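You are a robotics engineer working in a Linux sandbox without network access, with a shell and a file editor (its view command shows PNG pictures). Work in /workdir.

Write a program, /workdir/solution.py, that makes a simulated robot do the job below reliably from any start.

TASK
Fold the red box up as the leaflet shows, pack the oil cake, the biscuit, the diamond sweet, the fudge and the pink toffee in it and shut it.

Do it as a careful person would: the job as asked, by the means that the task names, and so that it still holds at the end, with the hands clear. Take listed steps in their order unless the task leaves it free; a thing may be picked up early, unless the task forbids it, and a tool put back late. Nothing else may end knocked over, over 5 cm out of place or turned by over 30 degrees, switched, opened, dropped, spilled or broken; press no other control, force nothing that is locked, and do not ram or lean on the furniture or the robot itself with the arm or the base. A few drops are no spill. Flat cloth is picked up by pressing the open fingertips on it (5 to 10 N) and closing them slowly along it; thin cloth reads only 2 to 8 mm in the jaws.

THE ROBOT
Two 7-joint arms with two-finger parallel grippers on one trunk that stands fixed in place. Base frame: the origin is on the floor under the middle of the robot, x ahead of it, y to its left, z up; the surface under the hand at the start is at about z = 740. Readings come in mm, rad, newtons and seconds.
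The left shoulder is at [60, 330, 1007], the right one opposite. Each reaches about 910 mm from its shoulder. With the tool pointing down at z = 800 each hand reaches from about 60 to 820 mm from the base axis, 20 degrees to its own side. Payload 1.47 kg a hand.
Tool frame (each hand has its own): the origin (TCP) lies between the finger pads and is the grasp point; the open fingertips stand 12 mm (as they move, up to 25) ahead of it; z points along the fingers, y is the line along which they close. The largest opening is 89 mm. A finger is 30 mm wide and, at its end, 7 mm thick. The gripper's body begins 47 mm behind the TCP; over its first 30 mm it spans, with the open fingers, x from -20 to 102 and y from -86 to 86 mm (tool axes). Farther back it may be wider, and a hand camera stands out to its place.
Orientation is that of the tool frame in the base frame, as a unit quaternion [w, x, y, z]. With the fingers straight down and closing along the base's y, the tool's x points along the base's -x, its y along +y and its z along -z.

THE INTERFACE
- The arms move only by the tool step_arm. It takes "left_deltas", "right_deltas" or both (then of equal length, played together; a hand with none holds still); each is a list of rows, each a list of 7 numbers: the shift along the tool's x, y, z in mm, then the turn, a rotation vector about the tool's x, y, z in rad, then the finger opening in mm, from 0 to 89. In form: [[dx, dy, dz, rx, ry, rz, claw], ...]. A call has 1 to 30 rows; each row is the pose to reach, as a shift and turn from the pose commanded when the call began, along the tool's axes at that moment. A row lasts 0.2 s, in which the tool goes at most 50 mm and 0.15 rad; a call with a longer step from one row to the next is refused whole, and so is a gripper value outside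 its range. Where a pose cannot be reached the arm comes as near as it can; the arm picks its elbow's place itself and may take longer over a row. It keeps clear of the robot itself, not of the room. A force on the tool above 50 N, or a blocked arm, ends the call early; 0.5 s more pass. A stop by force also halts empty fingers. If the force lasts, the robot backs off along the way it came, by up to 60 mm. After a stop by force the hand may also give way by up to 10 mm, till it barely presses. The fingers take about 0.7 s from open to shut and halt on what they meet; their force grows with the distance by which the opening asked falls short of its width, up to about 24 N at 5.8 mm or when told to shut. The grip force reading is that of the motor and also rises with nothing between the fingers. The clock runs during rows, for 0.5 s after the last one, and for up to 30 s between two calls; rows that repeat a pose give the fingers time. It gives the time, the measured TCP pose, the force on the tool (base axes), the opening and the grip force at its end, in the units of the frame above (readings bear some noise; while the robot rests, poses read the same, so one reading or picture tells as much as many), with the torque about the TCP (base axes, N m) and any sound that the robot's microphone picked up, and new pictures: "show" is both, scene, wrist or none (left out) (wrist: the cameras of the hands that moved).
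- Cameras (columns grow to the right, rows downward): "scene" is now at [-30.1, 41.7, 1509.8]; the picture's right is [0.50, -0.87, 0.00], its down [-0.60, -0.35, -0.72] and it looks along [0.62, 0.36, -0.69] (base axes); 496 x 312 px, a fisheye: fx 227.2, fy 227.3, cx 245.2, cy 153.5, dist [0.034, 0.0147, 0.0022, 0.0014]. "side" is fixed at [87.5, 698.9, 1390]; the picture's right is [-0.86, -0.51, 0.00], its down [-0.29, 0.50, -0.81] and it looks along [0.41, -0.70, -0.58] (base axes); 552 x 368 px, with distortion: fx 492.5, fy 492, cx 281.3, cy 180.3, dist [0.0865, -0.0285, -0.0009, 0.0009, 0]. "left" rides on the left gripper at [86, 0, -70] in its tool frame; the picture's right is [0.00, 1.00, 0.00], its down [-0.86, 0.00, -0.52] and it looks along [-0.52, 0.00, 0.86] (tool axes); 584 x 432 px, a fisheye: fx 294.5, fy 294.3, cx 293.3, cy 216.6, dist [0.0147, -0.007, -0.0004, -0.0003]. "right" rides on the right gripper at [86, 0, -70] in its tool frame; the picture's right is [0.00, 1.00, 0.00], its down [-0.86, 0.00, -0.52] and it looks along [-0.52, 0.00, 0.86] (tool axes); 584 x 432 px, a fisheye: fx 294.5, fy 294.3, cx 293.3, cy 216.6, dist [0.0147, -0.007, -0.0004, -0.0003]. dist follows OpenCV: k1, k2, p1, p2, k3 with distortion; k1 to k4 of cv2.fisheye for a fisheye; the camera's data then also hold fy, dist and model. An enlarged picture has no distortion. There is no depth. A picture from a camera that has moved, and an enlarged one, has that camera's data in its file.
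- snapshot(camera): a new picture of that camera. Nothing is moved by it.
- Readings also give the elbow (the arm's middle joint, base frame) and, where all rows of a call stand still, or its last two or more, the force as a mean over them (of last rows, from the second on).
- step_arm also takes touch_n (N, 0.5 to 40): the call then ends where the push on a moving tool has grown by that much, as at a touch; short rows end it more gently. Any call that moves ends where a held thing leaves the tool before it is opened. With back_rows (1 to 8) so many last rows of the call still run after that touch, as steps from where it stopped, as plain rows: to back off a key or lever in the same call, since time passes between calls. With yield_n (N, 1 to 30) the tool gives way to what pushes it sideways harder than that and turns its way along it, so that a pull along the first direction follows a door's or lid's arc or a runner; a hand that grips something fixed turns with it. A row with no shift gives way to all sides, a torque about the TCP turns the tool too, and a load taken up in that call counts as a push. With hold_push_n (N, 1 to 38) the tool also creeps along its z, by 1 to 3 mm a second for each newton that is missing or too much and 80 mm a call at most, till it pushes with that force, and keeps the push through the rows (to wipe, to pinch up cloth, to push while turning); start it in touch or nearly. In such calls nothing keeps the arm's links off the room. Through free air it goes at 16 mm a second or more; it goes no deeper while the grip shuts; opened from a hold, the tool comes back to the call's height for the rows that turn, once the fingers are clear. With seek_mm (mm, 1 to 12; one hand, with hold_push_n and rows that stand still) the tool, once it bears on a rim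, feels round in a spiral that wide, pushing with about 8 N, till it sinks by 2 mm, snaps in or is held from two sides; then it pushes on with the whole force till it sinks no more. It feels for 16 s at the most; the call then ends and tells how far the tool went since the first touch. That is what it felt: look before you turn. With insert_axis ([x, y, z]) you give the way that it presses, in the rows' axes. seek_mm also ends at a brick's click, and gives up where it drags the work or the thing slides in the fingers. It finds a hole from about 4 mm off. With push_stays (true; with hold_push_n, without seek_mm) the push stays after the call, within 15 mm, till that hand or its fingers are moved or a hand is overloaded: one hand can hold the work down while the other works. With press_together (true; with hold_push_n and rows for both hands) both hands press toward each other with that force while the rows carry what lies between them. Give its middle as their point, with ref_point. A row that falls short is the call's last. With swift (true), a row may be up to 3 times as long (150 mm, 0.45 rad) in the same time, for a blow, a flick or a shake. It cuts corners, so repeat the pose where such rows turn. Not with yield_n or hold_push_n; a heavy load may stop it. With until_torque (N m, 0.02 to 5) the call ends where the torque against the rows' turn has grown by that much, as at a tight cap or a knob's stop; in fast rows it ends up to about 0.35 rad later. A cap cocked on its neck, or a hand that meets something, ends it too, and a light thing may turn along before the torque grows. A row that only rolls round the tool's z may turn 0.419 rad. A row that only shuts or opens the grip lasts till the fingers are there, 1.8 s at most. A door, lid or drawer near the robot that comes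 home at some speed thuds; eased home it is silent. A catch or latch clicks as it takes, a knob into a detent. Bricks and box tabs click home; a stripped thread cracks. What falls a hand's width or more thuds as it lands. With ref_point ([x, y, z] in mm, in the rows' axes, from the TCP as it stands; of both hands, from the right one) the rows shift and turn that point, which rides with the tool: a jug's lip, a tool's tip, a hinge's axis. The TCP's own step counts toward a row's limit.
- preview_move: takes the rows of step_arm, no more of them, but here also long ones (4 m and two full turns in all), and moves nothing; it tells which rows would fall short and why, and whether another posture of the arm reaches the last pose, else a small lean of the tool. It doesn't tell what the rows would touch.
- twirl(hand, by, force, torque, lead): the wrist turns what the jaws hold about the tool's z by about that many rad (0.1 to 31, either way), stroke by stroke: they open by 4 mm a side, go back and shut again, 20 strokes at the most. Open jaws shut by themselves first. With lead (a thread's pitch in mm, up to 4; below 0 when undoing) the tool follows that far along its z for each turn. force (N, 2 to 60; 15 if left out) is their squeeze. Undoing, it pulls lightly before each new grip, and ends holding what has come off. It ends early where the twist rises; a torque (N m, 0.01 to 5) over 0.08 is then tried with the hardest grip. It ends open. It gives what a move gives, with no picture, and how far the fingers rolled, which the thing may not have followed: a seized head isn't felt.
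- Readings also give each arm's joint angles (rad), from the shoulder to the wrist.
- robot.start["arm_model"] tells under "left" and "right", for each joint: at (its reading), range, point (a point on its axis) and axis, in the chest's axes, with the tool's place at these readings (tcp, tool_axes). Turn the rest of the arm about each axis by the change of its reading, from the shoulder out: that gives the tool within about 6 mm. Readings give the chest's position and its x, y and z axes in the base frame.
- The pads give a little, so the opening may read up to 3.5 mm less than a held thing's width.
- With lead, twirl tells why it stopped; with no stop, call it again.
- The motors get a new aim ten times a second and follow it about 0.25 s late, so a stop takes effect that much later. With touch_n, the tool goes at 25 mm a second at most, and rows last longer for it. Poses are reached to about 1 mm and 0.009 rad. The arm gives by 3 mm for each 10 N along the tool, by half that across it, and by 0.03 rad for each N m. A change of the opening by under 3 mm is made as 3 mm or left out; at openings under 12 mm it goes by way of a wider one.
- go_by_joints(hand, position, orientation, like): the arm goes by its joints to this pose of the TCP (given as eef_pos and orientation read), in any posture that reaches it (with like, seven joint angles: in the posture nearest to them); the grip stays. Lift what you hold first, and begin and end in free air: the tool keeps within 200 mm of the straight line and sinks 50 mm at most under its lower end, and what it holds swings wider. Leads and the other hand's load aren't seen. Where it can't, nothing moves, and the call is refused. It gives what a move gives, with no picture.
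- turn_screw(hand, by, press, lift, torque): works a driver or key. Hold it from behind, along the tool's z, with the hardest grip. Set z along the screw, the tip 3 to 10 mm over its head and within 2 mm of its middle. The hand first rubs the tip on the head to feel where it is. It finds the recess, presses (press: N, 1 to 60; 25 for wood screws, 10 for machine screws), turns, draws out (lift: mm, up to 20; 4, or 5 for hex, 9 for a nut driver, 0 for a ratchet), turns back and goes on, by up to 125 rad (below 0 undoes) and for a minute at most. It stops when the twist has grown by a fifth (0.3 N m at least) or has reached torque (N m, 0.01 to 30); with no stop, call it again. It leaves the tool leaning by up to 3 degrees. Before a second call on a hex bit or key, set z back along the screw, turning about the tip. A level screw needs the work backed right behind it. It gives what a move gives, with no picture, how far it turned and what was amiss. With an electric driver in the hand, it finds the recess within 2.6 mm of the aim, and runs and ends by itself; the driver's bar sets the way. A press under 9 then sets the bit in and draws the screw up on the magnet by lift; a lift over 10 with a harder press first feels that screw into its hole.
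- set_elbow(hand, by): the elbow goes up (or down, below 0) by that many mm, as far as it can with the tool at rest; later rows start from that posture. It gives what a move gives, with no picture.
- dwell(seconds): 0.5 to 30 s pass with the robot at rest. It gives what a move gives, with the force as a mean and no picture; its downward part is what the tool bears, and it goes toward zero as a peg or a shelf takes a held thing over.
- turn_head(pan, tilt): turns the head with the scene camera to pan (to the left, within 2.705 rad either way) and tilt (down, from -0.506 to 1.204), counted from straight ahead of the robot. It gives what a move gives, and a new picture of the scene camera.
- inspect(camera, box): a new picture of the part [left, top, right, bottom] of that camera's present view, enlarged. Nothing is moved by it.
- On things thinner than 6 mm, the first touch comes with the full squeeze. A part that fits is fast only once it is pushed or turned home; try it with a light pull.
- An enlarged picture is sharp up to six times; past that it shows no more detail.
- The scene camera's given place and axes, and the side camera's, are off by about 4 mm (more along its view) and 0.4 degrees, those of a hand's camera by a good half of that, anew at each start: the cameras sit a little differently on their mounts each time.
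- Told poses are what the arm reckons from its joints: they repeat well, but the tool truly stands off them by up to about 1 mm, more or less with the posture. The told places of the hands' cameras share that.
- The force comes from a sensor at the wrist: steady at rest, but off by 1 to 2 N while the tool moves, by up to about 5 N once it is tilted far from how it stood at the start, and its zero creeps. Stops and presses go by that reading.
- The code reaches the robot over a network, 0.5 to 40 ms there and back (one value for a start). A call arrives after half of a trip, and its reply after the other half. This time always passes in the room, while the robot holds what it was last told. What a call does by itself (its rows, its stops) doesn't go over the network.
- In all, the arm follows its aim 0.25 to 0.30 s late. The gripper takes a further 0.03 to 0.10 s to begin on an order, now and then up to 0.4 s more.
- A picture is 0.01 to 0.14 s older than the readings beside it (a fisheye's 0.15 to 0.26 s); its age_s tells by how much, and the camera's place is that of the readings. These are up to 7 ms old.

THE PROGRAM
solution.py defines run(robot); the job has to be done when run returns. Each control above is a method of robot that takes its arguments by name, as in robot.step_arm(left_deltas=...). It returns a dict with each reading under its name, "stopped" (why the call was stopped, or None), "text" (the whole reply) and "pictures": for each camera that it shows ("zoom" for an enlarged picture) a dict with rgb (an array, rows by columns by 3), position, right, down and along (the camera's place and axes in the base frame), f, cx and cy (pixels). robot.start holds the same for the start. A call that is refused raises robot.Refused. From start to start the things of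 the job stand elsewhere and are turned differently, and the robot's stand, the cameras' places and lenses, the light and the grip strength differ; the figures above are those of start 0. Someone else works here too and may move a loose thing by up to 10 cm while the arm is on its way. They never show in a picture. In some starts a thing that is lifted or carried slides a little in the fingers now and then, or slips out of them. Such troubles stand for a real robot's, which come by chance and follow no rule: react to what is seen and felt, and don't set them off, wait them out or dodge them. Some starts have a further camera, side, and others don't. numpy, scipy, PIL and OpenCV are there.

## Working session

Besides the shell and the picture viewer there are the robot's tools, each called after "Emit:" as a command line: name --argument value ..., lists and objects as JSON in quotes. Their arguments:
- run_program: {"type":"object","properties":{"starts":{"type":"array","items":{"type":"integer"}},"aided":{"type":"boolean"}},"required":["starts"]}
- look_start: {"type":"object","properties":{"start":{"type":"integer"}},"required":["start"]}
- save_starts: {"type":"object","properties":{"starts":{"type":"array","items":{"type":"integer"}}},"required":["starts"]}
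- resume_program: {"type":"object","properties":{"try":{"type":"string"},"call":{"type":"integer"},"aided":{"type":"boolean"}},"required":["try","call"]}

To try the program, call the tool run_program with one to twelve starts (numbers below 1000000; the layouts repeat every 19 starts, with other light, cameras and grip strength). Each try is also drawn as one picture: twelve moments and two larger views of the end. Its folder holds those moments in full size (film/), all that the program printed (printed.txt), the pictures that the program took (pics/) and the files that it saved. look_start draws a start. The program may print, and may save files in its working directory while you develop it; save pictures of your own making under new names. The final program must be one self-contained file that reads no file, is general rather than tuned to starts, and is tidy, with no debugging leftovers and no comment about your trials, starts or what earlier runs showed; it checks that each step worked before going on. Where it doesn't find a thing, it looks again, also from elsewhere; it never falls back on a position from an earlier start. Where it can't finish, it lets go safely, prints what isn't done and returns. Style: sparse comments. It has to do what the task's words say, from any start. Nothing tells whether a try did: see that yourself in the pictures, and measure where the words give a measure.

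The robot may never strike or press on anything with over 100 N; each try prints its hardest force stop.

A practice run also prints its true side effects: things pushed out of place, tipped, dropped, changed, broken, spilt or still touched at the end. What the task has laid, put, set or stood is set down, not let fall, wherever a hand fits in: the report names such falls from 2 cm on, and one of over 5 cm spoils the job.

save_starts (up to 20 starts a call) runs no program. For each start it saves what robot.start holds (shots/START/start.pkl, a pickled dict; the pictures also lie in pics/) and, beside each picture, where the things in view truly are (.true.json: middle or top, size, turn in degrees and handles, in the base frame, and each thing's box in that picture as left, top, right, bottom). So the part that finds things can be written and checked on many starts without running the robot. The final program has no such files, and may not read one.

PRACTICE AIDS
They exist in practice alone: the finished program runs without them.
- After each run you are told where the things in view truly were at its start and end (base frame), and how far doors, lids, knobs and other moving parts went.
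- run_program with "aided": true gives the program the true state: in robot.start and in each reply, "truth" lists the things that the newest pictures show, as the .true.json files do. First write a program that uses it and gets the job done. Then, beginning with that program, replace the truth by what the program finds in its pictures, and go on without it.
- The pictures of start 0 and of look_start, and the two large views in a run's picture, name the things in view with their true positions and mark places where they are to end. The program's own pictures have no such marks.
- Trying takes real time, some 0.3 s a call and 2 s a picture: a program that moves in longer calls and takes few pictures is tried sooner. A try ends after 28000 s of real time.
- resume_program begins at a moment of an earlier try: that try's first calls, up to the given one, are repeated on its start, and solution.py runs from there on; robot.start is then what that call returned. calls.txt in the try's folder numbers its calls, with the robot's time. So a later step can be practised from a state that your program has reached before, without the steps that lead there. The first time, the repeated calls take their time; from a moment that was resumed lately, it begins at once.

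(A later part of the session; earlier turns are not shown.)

```bash
cd /workdir && cat src/6_job.py dev/t1.py dev/spy.py
```

```text
# ---------------------------------------------------------------- the job

class Job(Arms):
    def __init__(self, robot):
        super().__init__(robot)
        self.place, self.folds, self.ground = vec(480, -150, 180), {}, None

    def world(self, pose):
        return placed(pose[0], self.place), rz(self.place[2]) @ pose[1], pose[2]

    def do(self, **paths):
        self.play({hand: [self.world(pose) for pose in path] for hand, path in paths.items()})

    def feel(self, hand, pose, force):
        return self.touch(hand, self.world(pose), force)

    def tip(self, hand, x=0):
        position, rot = self.pose(hand)
        return unplaced(position + rot @ vec(x, 0, reach(self.aim[hand][2])), self.place)

    def attempt(self, what, step, *args):
        if not any(step(*args) for _ in range(3)):
            raise Unfinished(f'could not {what}')

    # ------------------------------------------------------------ looking

    def stand_aside(self):
        self.swing('left', (vec(300, 480, 1050), rz(90) @ DOWN, 89))
        self.swing('right', (vec(280, -520, 1050), rz(-90) @ DOWN, 89))

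    def find_card(self):
        self.stand_aside()
        for pan, tilt in ((-0.2, 0.95), (-0.7, 0.9), (0.4, 0.9)):
            self.reply = self.robot.turn_head(pan=pan, tilt=tilt)
            pic = self.picture('scene')
            place = match_card(pic, self.folds, self.place)
            if place is not None:
                self.place = place
                self.ground = self.ground or Ground(pic, place)
                return
        raise Unfinished('the red box was not found')

    def calibrate(self, hand):
        """Finds how a hand's camera sits on its mount, from four views of the flat blank."""
        sign, pics = 1 if hand == 'right' else -1, []
        middle = placed(vec(0, 90 * sign, 270), self.place)
        for x, y, azimuth in ((-130, 60, 120), (50, 60, 120), (50, -30, 10), (-20, -130, -100)):
            way = middle + vec(x, sign * y, 0) - SHOULDERS[hand]
            position = SHOULDERS[hand] + way * min(1, 600 / np.linalg.norm(way))
            position[0] = min(position[0], 540)
            pose = position, rz(sign * azimuth - 180) @ DOWN, 89
            self.play({hand: [pose] * 3})
            pics.append(self.picture(hand))
        place, _, mount, share = fit_card(pics, self.place, self.folds, calibrate=True)
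        if share > 0.6:
            self.ground.corner += np.clip(place[:2] - self.place[:2], -10, 10)
            self.place, self.mounts[hand] = place, mount
        else:
            self.find_card()
        return share > 0.6

    def park(self):
        paths = {}
        for hand, y in (('left', -170), ('right', 200)):
            position, rot, opening = self.aim[hand]
            position, rot = unplaced(position, self.place), rz(-self.place[2]) @ rot
            position[2] = max(position[2], 110)
            azimuth = bearing(rot[:, 0]) if hand == 'left' else 90
            paths[hand] = [(position, rot, opening)] + [(vec(0, y, 200), rz(azimuth - 90) @ ACROSS, 89)] * 3
        self.do(**paths)

    def turn_left(self, azimuth):
        """Turns the parked left hand, so that its camera stands at this azimuth of the box frame."""
        pose = self.world((vec(0, -170, 200), rz(azimuth - 90) @ ACROSS, 89))
        if abs(wrap(bearing(pose[1][:, 0]) - bearing(self.aim['left'][1][:, 0]))) > 30 or self.is_twisted('left'):
            self.swing('left', pose)

    def look(self, options=None, loose=()):
        """Finds the box anew, with the folds named in options at one of the angles given there."""
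        for _ in range(2):
            self.park()
            pics = [self.picture('right')]
            folds = guess_folds(pics, self.place, self.folds, options or {})
            place, folds, _, share = fit_card(pics, self.place, folds, loose)
            if share > 0.5:
                self.place, self.folds = place, folds
                return
            self.find_card()
        raise Unfinished('the red box does not look as it should')

    # ------------------------------------------------------------ the tray

    def is_handy(self):
        now, best = self.ground.cost(FOLDING, np.array([self.place, self.ground.best(FOLDING)]))
        return now < best + 25

    def arrange(self):
        """Slides the blank, by two fingertips in its slots, to where both hands can work on it."""
        if self.is_handy():
            return True
        hook = holder(1, 0, -75, 64, 28)
        self.do(right=[raised(hook, z) for z in (60, 6, 0)])
        self.do(right=[raised(holder(1, 0, -75 + y, 64, 28), -4) for y in (0, 0, 3, 6, 3, 0, -3, -6, -3, 0, 0, 0)])
        if self.tip('right', 15)[2] < 1.8:
            path = []
            for self.place in self.ground.route(self.place, self.ground.best(FOLDING)):
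                path.append(self.world(raised(hook, -4)))
            self.play({'right': path + path[-1:]}, 12)
        self.do(right=[raised(hook, 20)])
        self.look()
        return self.is_handy()

    @contextmanager
    def holding(self, hand, pose, pushes=(9, 17, 24, 28)):
        """Presses the box's floor down, in stages that each take out the sideways load."""
        if not self.feel(hand, raised(pose, -8), 2):
            raise Unfinished("the box's floor was not felt")
        strain = self.pose(hand)[1][:, 2] * pushes[-1] * 0.8
        for push in pushes:
            sideways = self.force(hand) * (1, 1, 0)
            strain += sideways
            self.sync(hand)
            position, rot, opening = self.aim[hand]
            self.play({hand: [(position + sideways * t, rot, opening) for t in (0.5, 1, 1, 1, 1)]},
                      hold_push_n=push, push_stays=True)
        try:
            yield
        finally:
            self.sync(hand)
            here = self.aim[hand]
            self.aim[hand] = (here[0] + strain, *here[1:])
            self.play({hand: [(here[0] + strain / 2, *here[1:])] + [raised(here, z) for z in (0, 8, 20, 20)]})
            self.sync(hand)

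    def bite(self, hand, azimuth, edge, force):
        """Slides a pad along the table into a flap's edge till it grips; gives the pad's x and z, or None."""
        def pad(x, z):
            return at_wall(azimuth, [finger(x, z, 6, 40, 1)])[0]

        idle, outward = self.force(hand), rz(self.place[2] + azimuth)[:, 0]
        self.feel(hand, pad(edge + 8, -5), 1.5)
        x, z = edge - 4.5, self.tip(hand)[2] - 3.6
        if z > 1.5:
            return None
        self.do(**{hand: [pad(edge + d, z) for d in (6, 3, -0.5, -4.5, -4.5, -4.5)]})
        for _ in range(3):
            missing = force - (self.force(hand) - idle) @ outward
            if abs(missing) < 1:
                break
            x -= np.clip(missing / 1.4, -3, 5)
            self.do(**{hand: [pad(x, z)] * 3})
        return (x, z) if (self.force(hand) - idle) @ outward > force / 2 else None

    def lift_side(self, hand, azimuth):
        """Opens a side by the friction of a pad on its edge, far enough for a finger to get under it."""
        def pad(x, z):
            return at_wall(azimuth, [finger(81.5 + x, z, 6, 40, 1)])[0]

        def felt():
            return rz(-azimuth) @ self.tip(hand) + vec(20.8 - 81.5, 0, -2)

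        def arc(angles):
            self.do(**{hand: [pad(radius * c, z + 1.5 * min(1, s * 10) + (radius + 3) * s)
                              for c, s in zip(*cos_sin([*angles, angles[-1]]))]})

        grip = self.bite(hand, azimuth, 131.5, 12.5)
        if not grip:
            return False
        error = felt()[0] - 49
        self.place[:2] += rz(self.place[2] + azimuth)[:2, 0] * error
        radius, z = grip[0] - error - 81.5, grip[1]
        arc(np.linspace(4, 32, 8))
        arc(np.linspace(32, 84 - bearing(felt()[::2]), 7)[1:])
        self.do(**{hand: [pad(30, 38.5), pad(38, 39), pad(57, 36)]})
        return True

    def fold_side(self, side):
        worker, helper, azimuth = ('left', 'right', 0) if side > 0 else ('right', 'left', 180)
        name, hold = ('side', side), holder(side, -20 * side, 0, 0)
        start = at_wall(azimuth, [finger(139.5, 5, 6, 40, 1)])[0]
        flat = self.folds.get(name, 0) < 12
        self.turn_left(90 * side)
        self.do(**{helper: [raised(hold, 60), raised(hold, 4)], worker: [raised(start, 90)] + [start] * 2 * flat})
        with self.holding(helper, hold):
            if not flat or self.lift_side(worker, azimuth):
                self.do(**{worker: at_wall(azimuth, crease_path())})
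                self.folds.update({name: 88, ('ear', side, 1): -17, ('ear', side, -1): -17})
            self.do(**{worker: [raised(start, 90)]})
        self.look({name: range(0, 101, 10)}, [name])
        return self.folds[name] > 80

    def fold_ear(self, side, end):
        worker, helper = ('right', 'left')[::end]
        name, hold, path = ('ear', side, end), holder(-end, -20 * side, -30 * end, 60), ear_path(side, end)
        self.turn_left(-90 * end)
        self.do(**{helper: [raised(hold, 70), raised(hold, 4)], worker: path[:2]})
        with self.holding(helper, hold, (10,)):
            self.do(**{worker: path[2:]})
        self.folds[name] = 82
        self.look({name: (-20, 0, 20, 40)}, [('side', 1), ('side', -1)])
        return self.folds[name] > 60

    def lift_front(self):
        hold, start = holder(1, 0, 35, 50), at_wall(-90, [finger(194, 5, 6, 40, 1)])[0]
        self.turn_left(180)
        self.do(right=[raised(hold, 70), raised(hold, 4)], left=[raised(start, 90), start, start])
        with self.holding('right', hold):
            grip = self.bite('left', -90, 186, 10)
            for path in scoop_path(*grip) if grip else [[raised(start, 90)]]:
                self.do(left=at_wall(-90, path))
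        self.folds.update(front=21 * bool(grip), top=5, inner=5)
        self.look({'front': range(0, 41, 10)}, ['front'])
        return self.folds['front'] > 10

    def roll_front(self):
        hold, path = holder(1, 0, 35, 50), at_wall(-90, roll_path())
        self.turn_left(180)
        self.do(right=[raised(hold, 70), raised(hold, 4)], left=[raised(path[0], 80), path[0]])
        with self.holding('right', hold):
            self.do(left=path)
            home = 7 < self.width('left') < 13
            self.do(left=[wall(5.5, 12)] * 2 + at_wall(-90, [finger(70, z, 0, 40) for z in (8, 8, 90)]))
            home = home and self.lock_tabs()
        if home:
            self.folds.update(dict.fromkeys(['front', 'top', 'inner', ('side', 1), ('side', -1)], 90))
        self.look(None if home else dict.fromkeys(('front', 'top', 'inner'), range(0, 91, 10)))
        return home

    def lock_tabs(self):
        """Presses the front wall's top down, which snaps the inner wall's tabs into their slots."""
        self.do(left=[wall(90, 0), wall(70, 0), wall(62, 0)])
        if not self.feel('left', wall(45, 0), 3):
            self.do(left=[wall(80, 0)])
            return False
        self.do(left=[wall(z, 0) for z in (50, 46, 42, 38) for _ in range(4)])
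        height = self.tip('left')[2]
        self.do(left=[wall(60, 0), wall(80, 0)])
        return 49 < height < 54.5

    def fold_tray(self):
        self.find_card()
        self.attempt('see the blank clearly', self.calibrate, 'right')
        self.look()
        self.attempt('slide the blank into reach', self.arrange)
        self.attempt('see the blank clearly', self.calibrate, 'left')
        self.look()
        for side in (1, -1):
            self.attempt('fold a side up', self.fold_side, side)
        for end in (1, -1):
            for side in (-1, 1):
                self.attempt('fold an ear in', self.fold_ear, side, end)
        self.attempt('lift the front flap', self.lift_front)
        self.attempt('roll the front wall over', self.roll_front)

    # ------------------------------------------------------------ the lid

    def grip_wall(self):
        self.turn_left(180)
        self.do(left=[wall(80, 40), wall(12, 40), wall(12, 0), wall(12, 0)])
        if 7 < self.width('left') < 13:
            return True
        self.release_wall()
        self.look()
        return False

    def release_wall(self):
        self.do(left=[wall(12, 30)] * 3 + [wall(90, 30)])

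    def tip_tray(self, tilts, **others):
        self.do(left=[wall(12, 0, tilt) for tilt in tilts], **others)

    def take_flap(self, name):
        """Grips a wing or the tuck flap and raises the lid by it; a lid that lies low is tipped up first."""
        back, angle = self.folds.get('back', 0), self.folds.get(name, 0)
        tilt = max(0, 30 - back) * (back < 10)
        opening, back = (60, back) if tilt else (89, max(back + 5, 35))
        start = flap(name, angle, opening, floor=tilt, back=back)
        self.do(right=[raised(withdrawn(start, 100), 60)])
        if tilt:
            self.tip_tray(np.linspace(0, tilt, 8))
        self.do(right=[withdrawn(start, 80), start] + [flap(name, angle, 0, floor=tilt, back=back)] * 2)
        held = 1.5 < self.width('right') < 6
        if not held:
            self.do(right=[start, start, withdrawn(start, 80)])
        if tilt:
            steps = np.linspace(0, 1, 7)
            follow = [flap(name, angle, 0, floor=tilt * (1 - t), back=back + (50 - back) * t) for t in steps]
            self.tip_tray(tilt * (1 - steps), **{'right': follow} if held else {})
        return held

    def fold_wing(self, side):
        name = ('wing', side)
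        if not self.take_flap(name):
            return False
        back = 50 if side > 0 else 45
        if self.folds.get('back', 0) < 25:
            self.do(right=[flap(name, 0, 0, back=a) for a in [*range(50, 90, 7), *[90] * 12, *range(85, 50, -7)]])
            self.folds['back'] = 32
        self.do(right=[flap(name, a, 4, back=back) for a in [0, 0, 0, *np.linspace(0, 90, 12)]])
        self.do(right=[flap(name, a, 0, back=back) for a in [90, 90, *np.linspace(90, 142, 9), *[142] * 40]])
        held = self.width('right') > 1.5
        free = flap(name, 85, 40, back=back)
        self.do(right=[flap(name, a, 4, back=back) for a in np.linspace(142, 85, 7)] + [free, free, withdrawn(free, 90)])
        self.folds[name] = 83 * held
        return held

    def fold_tuck(self):
        if not self.take_flap('tuck'):
            return False
        angles = [*np.linspace(0, 145, 15), *[145] * 40]
        self.do(right=[flap('tuck', a, 0, back=np.interp(a, (0, 60, 145), (35, 32, 6))) for a in angles])
        held = self.width('right') > 1.5
        free = flap('tuck', 85, 50, back=15)
        self.do(right=[flap('tuck', *a[:2], back=a[2]) for a in np.linspace((140, 0, 8), (85, 0, 15), 7)]
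                + [free, free, withdrawn(free, 70)])
        self.folds.update(tuck=85 * held, back=13)
        return held

    def raise_lid(self):
        """Tips the tray to get under the lid, and creases the back wall so that the lid stays up."""
        start = pusher(30, floor=25, back=13)
        self.do(right=[raised(withdrawn(start, 70), 40)])
        self.tip_tray(np.linspace(0, 25, 7), right=[withdrawn(start, 70)])
        self.do(right=[start, pusher(floor=25, back=13)])
        tilts = np.linspace(25, 0, 6)
        self.tip_tray(tilts, right=[pusher(floor=tilt, back=45 - 1.28 * tilt) for tilt in tilts])
        self.do(right=[pusher(back=back, lid=lid) for back, lid in [*np.linspace((45, 0), (90, 15), 10), *[(90, 15)] * 15]])
        self.do(right=[pusher(gap, back=back, lid=lid) for gap, back, lid in np.linspace((0, 90, 15), (15, 40, 5), 7)])
        self.folds.update(back=55, lid=5)

    def fold_lid(self):
        self.attempt('grip the front wall', self.grip_wall)
        path = []
        for self.place in np.linspace(self.place, self.ground.best(PACKING), 6):
            path.append(self.world(wall(12, 0)))
        self.play({'left': path + path[-1:]}, 12)
        self.do(right=[(vec(60, 250, 260), flap(('wing', 1), 0, 60, back=80)[1], 60)])
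        for side in (1, -1):
            self.attempt('fold a wing in', self.fold_wing, side)
        self.attempt('fold the tuck flap', self.fold_tuck)
        self.raise_lid()
        self.release_wall()


def run(robot):
    self = Job(robot); self.fold_tray(); self.fold_lid()
    self.do(left=[(vec(0, -170, 200), rz(90) @ ACROSS, 89)])
    for p, az in (((0, 150, 330), 180), ((0, 20, 300), 180), ((-60, 60, 300), 150), ((0, 100, 330), 90)):
        self.do(right=[raised((unplaced(self.aim['right'][0], self.place) * (1, 1, 0), rz(-self.place[2]) @ self.aim['right'][1], 89), 330)] + [(vec(*p), rz(az - 90) @ ACROSS, 89)] * 3); self.picture('right')
    self.do(right=[(vec(0, 400, 300), rz(90) @ ACROSS, 89)]); self.picture('scene'); self.picture('left')
    for p, az in (((0, -60, 200), 180), ((0, -100, 200), 270), ((0, 0, 200), 270)):
        self.do(left=[(vec(*p), rz(az - 90) @ ACROSS, 89)] * 3); self.picture('left')


# ======== practice harness (not part of the program)
import sys as _sys, pickle as _pk, traceback as _tb, time as _tm
np.set_printoptions(suppress=True, linewidth=200, precision=1)
_log = open('log.txt', 'w')
def note(*a): _log.write(' '.join(str(x) for x in a) + '\n'); _log.flush()
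_pics = []
def _short(n): return ''.join(w[0] for w in n.split()[2:]).upper()
class Spy:
    def __init__(s, robot):
        s.robot, s.start, s.n, s.T, s.job, s.last = robot, robot.start, 0, {}, None, {}
        s.Refused = robot.Refused
        for t in robot.start.get('truth') or []: s.T[t['name']] = t
    def __getattr__(s, name):
        def call(**k):
            s.n += 1; f = _sys._getframe(1); where = []
            while f:
                if f.f_code.co_name not in ('play', 'do', 'call', '<genexpr>', '<listcomp>', 'attempt', '__enter__', '__exit__', 'feel') and 'self' in f.f_locals and isinstance(f.f_locals['self'], Arms):
                    where.append(f.f_code.co_name); s.job = f.f_locals['self']
                f = f.f_back
            try: r = getattr(s.robot, name)(**k)
            except Exception as e: note(f'[{s.n}] REFUSED', name, where, e); raise
            seen = r.get('truth') or []
            for t in seen: s.T[t['name']] = t
            out = f"[{s.n}] {r.get('time', '')} {'<'.join(where[:2])} {name if name != 'step_arm' else ''}"
            if name == 'snapshot':
                _pics.append(dict(n=s.n, cam=k['camera'], where=where, pic=r['pictures'][k['camera']], truth={t['name']: t for t in seen}, all=dict(s.T), place=np.array(s.job.place), folds=dict(s.job.folds), mounts=dict(s.job.mounts)))
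            for h in ('left', 'right'):
                if h + '_deltas' in k or k.get('hand') == h:
                    F = np.array(r.get(h + '_mean force', r[h + '_force'])); q = np.degrees(r[h + '_joint angles']).round().astype(int)
                    out += f" |{h[0]} F={(F @ rz(s.job.place[2])).round(1)} w={r[h + '_gripper_width']}"
                    if r[h + '_grasp_force'] > 1 and r[h + '_gripper_width'] > 12: out += f" gf={r[h + '_grasp_force']}"
                    if h + '_deltas' in k and not r['stopped'] and 'hold_push_n' not in k:
                        p, R, _ = s.job.aim[h]; e = np.array(r[h + '_eef_pos']) - p - R @ k[h + '_deltas'][-1][:3]
                        if np.linalg.norm(e) > 2 + np.linalg.norm(F) * .8: out += f' ERR={e.round(1)}'
                    if name != 'step_arm' or abs(q[0]) > 160 or abs(q[2]) > 160 or abs(q[4]) > 100 or abs(q[6]) > 168 or q[3] > 170: out += f' q={q}'
            if r.get('heard'): out += f" HEARD {r['heard']}"
            if r.get('stopped') and 'as much as was asked' not in r['stopped']: out += ' STOP ' + r['stopped'][:160]
            odd = [l for l in r['text'].split('\n') if l and not re.match(r'(left|right)_|(left|right) joints allow|time|chest|head|stopped|heard|truth|pictures|age', l)]
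            if odd and name == 'step_arm': out += ' ODD ' + ' / '.join(odd)[:260]
            for t in seen:
                if 'now' in t and abs(t['now'] - s.last.get(t['name'], 0)) > 2.5: out += f" {_short(t['name'])}={t['now']:.0f}"; s.last[t['name']] = t['now']
                elif 'centre' in t and 'now' not in t and np.linalg.norm(np.subtract(t['centre'], s.last.setdefault(t['name'], t['centre']))) > 6 and t['name'] not in ('cotton wick', 'oil cup'):
                    out += f" <{t['name']} {t['centre']} {t.get('yaw')} {t.get('tilt')}>"; s.last[t['name']] = t['centre']
            note(out)
            return r
        return call
def _watch(cls, name):
    f = getattr(cls, name)
    def g(self, *a, **k):
        r = f(self, *a, **k); r_ = np.round(r, 1) if isinstance(r, tuple) else r; b = self.robot.T.get('red box'); e = ''
        if b and name in ('look', 'calibrate'): e = f"err={np.r_[(self.place[:2] - b['centre'][:2]) @ rz(b['yaw'])[:2, :2], wrap(self.place[2] - b['yaw'])]}"
        note('   ==', name, a if name != 'look' else '', '->', r_, self.place, e, {(n if isinstance(n, str) else n[0] + str(n[1:])).replace(' ', ''): round(float(v)) for n, v in self.folds.items() if name == 'look' and a and n in [*(a[0] or ()), *(a[1] if len(a) > 1 else ())]} or '', _share[-1:] if name in ('look', 'calibrate') else '')
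        return r
    setattr(cls, name, g)
_share = []; _fit = fit_card
def fit_card(*a, **k):
    r = _fit(*a, **k); _share.append(round(float(r[-1]), 2)); return r
for _n in ('look', 'calibrate', 'arrange', 'bite', 'fold_side', 'fold_ear', 'roll_front', 'lock_tabs', 'fold_wing', 'fold_tuck', 'lift_front', 'raise_lid', 'pick', 'put', 'pack', 'shut', 'grip_wall'):
    if hasattr(Job, _n): _watch(Job, _n)
_run = run
def run(robot):
    t0 = _tm.time()
    try: _run(Spy(robot))
    except Exception: note(_tb.format_exc())
    finally:
        note('real', round(_tm.time() - t0))
        if _pics and _pics[0]['truth']: _pk.dump(_pics, open('data.pkl', 'wb'))
```

Emit:
run_program --starts '[0,7,17,1]' --aided true

```text
start 0: the program ran to its end; ended at 420 s after 195 calls; force stops 0; side effects: none; picture: runs/045_start0/film.png
truly, at the start (base frame, mm): red box middle [463.0, -102.0, 741.0], turned 172.0 degrees; oil cake middle [423.0, 190.0, 762.0], turned -88.0 degrees; red box inside top [462.0, -103.0, 743.0], turned 172.0 degrees; biscuit middle [462.0, 263.0, 756.0], turned -88.0 degrees; diamond sweet middle [505.0, 193.0, 756.0], turned -80.0 degrees; fudge middle [544.0, 266.0, 758.0], turned -4.0 degrees; pink toffee middle [587.0, 196.0, 757.0], turned -95.0 degrees; cotton wick middle [495.0, 402.0, 757.0], turned 90.0 degrees; oil cup middle [496.0, 474.0, 751.0], turned 90.0 degrees; cotton wick middle [445.0, 402.0, 757.0], turned 90.0 degrees; cotton wick middle [545.0, 402.0, 757.0], turned 90.0 degrees; cotton wick middle [395.0, 402.0, 757.0], turned 90.0 degrees; oil cup middle [392.0, 474.0, 751.0], turned 90.0 degrees; oil cup middle [444.0, 550.0, 751.0], turned 90.0 degrees; cotton wick middle [345.0, 402.0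, 757.0], turned 90.0 degrees; oil cup middle [548.0, 550.0, 751.0], turned 90.0 degrees
truly, at the end (base frame, mm): red box middle [437.0, -114.0, 741.0], turned 180.0 degrees; oil cake middle [423.0, 190.0, 762.0], turned -88.0 degrees; red box inside top [437.0, -115.0, 743.0], turned 180.0 degrees; biscuit middle [462.0, 263.0, 756.0], turned -88.0 degrees; diamond sweet middle [505.0, 193.0, 756.0], turned -80.0 degrees; fudge middle [544.0, 266.0, 758.0], turned -4.0 degrees; pink toffee middle [587.0, 196.0, 757.0], turned -95.0 degrees; red box wall top middle [438.0, -35.0, 792.0], turned to 88.2 degrees (shut 90.0, open 0.0); red box inner wall middle [438.0, -39.0, 767.0], turned to 90.9 degrees (shut 90.0, open 0.0); red box left side middle [519.0, -114.0, 767.0], turned to 89.2 degrees (shut 90.0, open 0.0); red box front wall middle [438.0, -32.0, 767.0], turned to 89.4 degrees (shut 90.0, open 0.0); red box right side middle [355.0, -113.0, 767.0], turned to 89.2 degrees (shut 90.0, open 0.0); red box left front ear middle [490.0, -36.0, 767.0], turned to 89.6 degrees (shut 90.0, open 0.0); red box left back ear middle [491.0, -195.0, 767.0], turned to 85.0 degrees (shut 90.0, open 0.0); red box right front ear middle [385.0, -35.0, 767.0], turned to 89.6 degrees (shut 90.0, open 0.0); red box right back ear middle [383.0, -194.0, 767.0], turned to 85.0 degrees (shut 90.0, open 0.0)
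truly, parts that move: red box right front ear turns from 90 (shut) to 0 (open) degrees: -0 at the start, -50.9 to 146.6 on the way, 89.6 at the end; red box right side turns from 90 (shut) to 0 (open) degrees: -0 at the start, -0 to 152.5 on the way, 89.2 at the end; red box front wall turns from 90 (shut) to 0 (open) degrees: -0 at the start, -0 to 90.6 on the way, 89.4 at the end; red box lid flap turns from 90 (shut) to 0 (open) degrees: 0 at the start, -12.8 to 144.8 on the way, 85.8 at the end; red box right back ear turns from 90 (shut) to 0 (open) degrees: 0 at the start, -50.9 to 151.4 on the way, 85 at the end; red box back wall turns from 90 (shut) to 0 (open) degrees: -0 at the start, -0 to 40.4 on the way, 40.4 at the end; red box right lid wing turns from 90 (shut) to 0 (open) degrees: 0 at the start, -0.1 to 139.4 on the way, 82.3 at the end; red box left side turns from 90 (shut) to 0 (open) degrees: -0 at the start, -0 to 148.9 on the way, 89.2 at the end

start 7: the program ran to its end; ended at 308 s after 156 calls; force stops 1, the hardest at 50 N; side effects: sweet box inner is still touched; picture: runs/045_start7/film.png
truly, at the start (base frame, mm): red box middle [514.0, -292.0, 741.0], turned 173.0 degrees; oil cake middle [599.0, 124.0, 762.0], turned 109.0 degrees; red box inside top [514.0, -294.0, 743.0], turned 173.0 degrees; biscuit middle [584.0, 43.0, 756.0], turned 109.0 degrees; diamond sweet middle [521.0, 97.0, 756.0], turned 117.0 degrees; fudge middle [506.0, 16.0, 758.0], turned -167.0 degrees; pink toffee middle [444.0, 70.0, 757.0], turned 102.0 degrees; red box left side middle [620.0, -305.0, 741.0], turned to -0.0 degrees (shut 90.0, open 0.0); red box front wall middle [526.0, -186.0, 741.0], turned to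 -0.0 degrees (shut 90.0, open 0.0); red box left front ear middle [632.0, -198.0, 741.0], turned to -0.0 degrees (shut 90.0, open 0.0); red box wall top middle [529.0, -158.0, 741.0], turned to -0.0 degrees (shut 90.0, open 0.0); red box inner wall middle [533.0, -130.0, 741.0], turned to 0.0 degrees (shut 90.0, open 0.0); red box back wall middle [502.0, -399.0, 741.0], turned to -0.0 degrees (shut 90.0, open 0.0); red box right side middle [408.0, -280.0, 741.0], turned to -0.0 degrees (shut 90.0, open 0.0); red box left back ear middle [608.0, -410.0, 741.0], turned to 0.0 degrees (shut 90.0, open 0.0); red box right front ear middle [420.0, -174.0, 741.0], turned to -0.0 degrees (shut 90.0, open 0.0)
truly, at the end (base frame, mm): red box middle [449.0, -293.0, 742.0], turned -178.0 degrees; oil cake middle [599.0, 124.0, 762.0], turned 109.0 degrees; red box inside top [449.0, -295.0, 743.0], turned -178.0 degrees; biscuit middle [584.0, 43.0, 756.0], turned 109.0 degrees; diamond sweet middle [521.0, 97.0, 756.0], turned 117.0 degrees; fudge middle [506.0, 16.0, 758.0], turned -167.0 degrees; pink toffee middle [444.0, 70.0, 757.0], turned 102.0 degrees; red box inner wall middle [445.0, -197.0, 785.0], turned to 50.7 degrees (shut 90.0, open 0.0); red box wall top middle [444.0, -172.0, 774.0], turned to 74.2 degrees (shut 90.0, open 0.0); red box front wall middle [445.0, -191.0, 756.0], turned to 35.9 degrees (shut 90.0, open 0.0); red box right front ear middle [394.0, -217.0, 766.0], turned to 89.2 degrees (shut 90.0, open 0.0); red box left front ear middle [498.0, -211.0, 766.0], turned to 87.7 degrees (shut 90.0, open 0.0); red box left back ear middle [506.0, -373.0, 766.0], turned to 82.0 degrees (shut 90.0, open 0.0); red box right back ear middle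 [399.0, -376.0, 766.0], turned to 83.4 degrees (shut 90.0, open 0.0); red box left side middle [530.0, -289.0, 767.0], turned to 90.7 degrees (shut 90.0, open 0.0); red box back wall middle [454.0, -400.0, 742.0], turned to 0.0 degrees (shut 90.0, open 0.0)
truly, parts that move: red box left side turns from 90 (shut) to 0 (open) degrees: -0 at the start, -0 to 150.2 on the way, 90.7 at the end; red box front wall turns from 90 (shut) to 0 (open) degrees: -0 at the start, -0 to 88.8 on the way, 35.9 at the end; red box left front ear turns from 90 (shut) to 0 (open) degrees: -0 at the start, -42 to 149.5 on the way, 87.7 at the end; red box wall top turns from 90 (shut) to 0 (open) degrees: -0 at the start, -0 to 80 on the way, 74.2 at the end; red box inner wall turns from 90 (shut) to 0 (open) degrees: 0 at the start, 0 to 87.4 on the way, 50.7 at the end; red box back wall turns from 90 (shut) to 0 (open) degrees: -0 at the start, -0 to 0.3 on the way, 0 at the end; red box right side turns from 90 (shut) to 0 (open) degrees: -0 at the start, -0 to 146.8 on the way, 90.1 at the end; red box left back ear turns from 90 (shut) to 0 (open) degrees: 0 at the start, -41.9 to 150.7 on the way, 82 at the end

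start 17: the program ran to its end; ended at 352 s after 170 calls; force stops 0; side effects: none; picture: runs/045_start17/film.png
truly, at the start (base frame, mm): red box middle [381.0, -150.0, 741.0], turned -83.0 degrees; oil cake middle [380.0, 39.0, 762.0], turned -72.0 degrees; red box inside top [383.0, -149.0, 743.0], turned -83.0 degrees; biscuit middle [396.0, 120.0, 756.0], turned -72.0 degrees; diamond sweet middle [458.0, 65.0, 756.0], turned -64.0 degrees; fudge middle [474.0, 146.0, 758.0], turned 12.0 degrees; pink toffee middle [535.0, 90.0, 757.0], turned -79.0 degrees; red box back wall middle [487.0, -136.0, 741.0], turned to -0.0 degrees (shut 90.0, open 0.0); cotton wick middle [445.0, 252.0, 757.0], turned 90.0 degrees; cotton wick middle [395.0, 252.0, 757.0], turned 90.0 degrees; cotton wick middle [495.0, 252.0, 757.0], turned 90.0 degrees; leaf-lined board middle [446.0, 99.0, 744.0], turned -72.0 degrees; red box left back ear middle [472.0, -30.0, 741.0], turned to 0.0 degrees (shut 90.0, open 0.0); red box left side middle [367.0, -44.0, 741.0], turned to 0.0 degrees (shut 90.0, open 0.0); red box right back ear middle [500.0, -241.0, 741.0], turned to 0.0 degrees (shut 90.0, open 0.0); red box right side middle [395.0, -255.0, 741.0], turned to -0.0 degrees (shut 90.0, open 0.0)
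truly, at the end (base frame, mm): red box middle [462.0, -255.0, 741.0], turned -162.0 degrees; oil cake middle [380.0, 39.0, 762.0], turned -72.0 degrees; red box inside top [462.0, -257.0, 743.0], turned -162.0 degrees; biscuit middle [396.0, 120.0, 756.0], turned -72.0 degrees; diamond sweet middle [458.0, 65.0, 756.0], turned -64.0 degrees; fudge middle [474.0, 146.0, 758.0], turned 12.0 degrees; pink toffee middle [535.0, 90.0, 757.0], turned -79.0 degrees; red box inner wall middle [434.0, -170.0, 796.0], turned to 59.8 degrees (shut 90.0, open 0.0); red box wall top middle [427.0, -147.0, 783.0], turned to 48.8 degrees (shut 90.0, open 0.0); red box front wall middle [432.0, -162.0, 761.0], turned to 50.0 degrees (shut 90.0, open 0.0); red box right front ear middle [386.0, -195.0, 768.0], turned to 85.5 degrees (shut 90.0, open 0.0); red box left front ear middle [488.0, -163.0, 767.0], turned to 86.3 degrees (shut 90.0, open 0.0); red box lid middle [525.0, -454.0, 742.0], turned to -0.0 degrees (shut 90.0, open 0.0); red box left back ear middle [538.0, -317.0, 767.0], turned to 80.9 degrees (shut 90.0, open 0.0); red box right back ear middle [434.0, -349.0, 767.0], turned to 83.9 degrees (shut 90.0, open 0.0); red box back wall middle [494.0, -357.0, 742.0], turned to 0.0 degrees (shut 90.0, open 0.0)
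truly, parts that move: red box back wall turns from 90 (shut) to 0 (open) degrees: -0 at the start, -0 to 0.3 on the way, 0 at the end; red box left back ear turns from 90 (shut) to 0 (open) degrees: 0 at the start, -36.3 to 148.9 on the way, 80.9 at the end; red box left side turns from 90 (shut) to 0 (open) degrees: 0 at the start, 0 to 148.8 on the way, 88.9 at the end; red box right back ear turns from 90 (shut) to 0 (open) degrees: 0 at the start, -46.7 to 153.7 on the way, 83.9 at the end; red box right side turns from 90 (shut) to 0 (open) degrees: -0 at the start, -0 to 151.4 on the way, 88 at the end; red box lid turns from 90 (shut) to 0 (open) degrees: 0 at the start, -0.1 to 0 on the way, -0 at the end; red box front wall turns from 90 (shut) to 0 (open) degrees: -0 at the start, -0 to 89.8 on the way, 50 at the end; red box left lid wing turns from 90 (shut) to 0 (open) degrees: 0 at the start, 0 to 0 on the way, 0 at the end

start 1: the program ran to its end; ended at 99 s after 51 calls; force stops 0; side effects: none; picture: runs/045_start1/film.png
truly, at the start (base frame, mm): red box middle [466.0, -104.0, 741.0], turned -91.0 degrees; oil cake middle [642.0, 264.0, 762.0], turned 102.0 degrees; red box inside top [468.0, -104.0, 743.0], turned -91.0 degrees; biscuit middle [617.0, 185.0, 756.0], turned 102.0 degrees; diamond sweet middle [562.0, 247.0, 756.0], turned 110.0 degrees; fudge middle [536.0, 168.0, 758.0], turned -174.0 degrees; pink toffee middle [482.0, 230.0, 757.0], turned 95.0 degrees; red box back wall middle [573.0, -106.0, 741.0], turned to -0.0 degrees (shut 90.0, open 0.0); red box left back ear middle [574.0, 1.0, 741.0], turned to 0.0 degrees (shut 90.0, open 0.0); red box left side middle [468.0, 3.0, 741.0], turned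 to -0.0 degrees (shut 90.0, open 0.0); cotton wick middle [445.0, 352.0, 757.0], turned 90.0 degrees; cotton wick middle [395.0, 352.0, 757.0], turned 90.0 degrees; cotton wick middle [495.0, 352.0, 757.0], turned 90.0 degrees; red box right back ear middle [570.0, -212.0, 741.0], turned to 0.0 degrees (shut 90.0, open 0.0); red box right side middle [464.0, -210.0, 741.0], turned to -0.0 degrees (shut 90.0, open 0.0); red box lid middle [674.0, -108.0, 741.0], turned to 0.0 degrees (shut 90.0, open 0.0)
truly, at the end (base frame, mm): red box middle [464.0, -134.0, 742.0], turned -165.0 degrees; oil cake middle [642.0, 264.0, 762.0], turned 102.0 degrees; red box inside top [464.0, -135.0, 743.0], turned -165.0 degrees; biscuit middle [617.0, 185.0, 756.0], turned 102.0 degrees; diamond sweet middle [562.0, 247.0, 756.0], turned 110.0 degrees; fudge middle [536.0, 168.0, 758.0], turned -174.0 degrees; pink toffee middle [482.0, 230.0, 757.0], turned 95.0 degrees; red box inner wall middle [423.0, 24.0, 742.0], turned to 0.0 degrees (shut 90.0, open 0.0); red box right lid wing middle [424.0, -363.0, 742.0], turned to 0.1 degrees (shut 90.0, open 0.0); red box wall top middle [430.0, -3.0, 742.0], turned to 0.1 degrees (shut 90.0, open 0.0); red box lid middle [517.0, -335.0, 741.0], turned to 0.0 degrees (shut 90.0, open 0.0); red box front wall middle [437.0, -30.0, 742.0], turned to 0.0 degrees (shut 90.0, open 0.0); red box right back ear middle [388.0, -263.0, 742.0], turned to 0.0 degrees (shut 90.0, open 0.0); red box left front ear middle [540.0, -3.0, 742.0], turned to 0.2 degrees (shut 90.0, open 0.0); red box back wall middle [491.0, -237.0, 742.0], turned to -0.0 degrees (shut 90.0, open 0.0); red box lid flap middle [541.0, -429.0, 742.0], turned to 0.0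 degrees (shut 90.0, open 0.0)
truly, parts that move: red box back wall turns from 90 (shut) to 0 (open) degrees: -0 at the start, -0 to -0 on the way, -0 at the end; red box left back ear turns from 90 (shut) to 0 (open) degrees: 0 at the start, 0 to 0.1 on the way, 0.1 at the end; red box left side turns from 90 (shut) to 0 (open) degrees: -0 at the start, -0 to 0.2 on the way, 0.2 at the end; red box right back ear turns from 90 (shut) to 0 (open) degrees: 0 at the start, 0 to 0 on the way, 0 at the end; red box right side turns from 90 (shut) to 0 (open) degrees: -0 at the start, -0 to 0.2 on the way, 0.2 at the end; red box lid turns from 90 (shut) to 0 (open) degrees: 0 at the start, 0 to 0 on the way, 0 at the end; red box front wall turns from 90 (shut) to 0 (open) degrees: -0 at the start, -0 to 0.1 on the way, 0 at the end; red box left lid wing turns from 90 (shut) to 0 (open) degrees: 0 at the start, 0 to 0.1 on the way, 0.1 at the end
```

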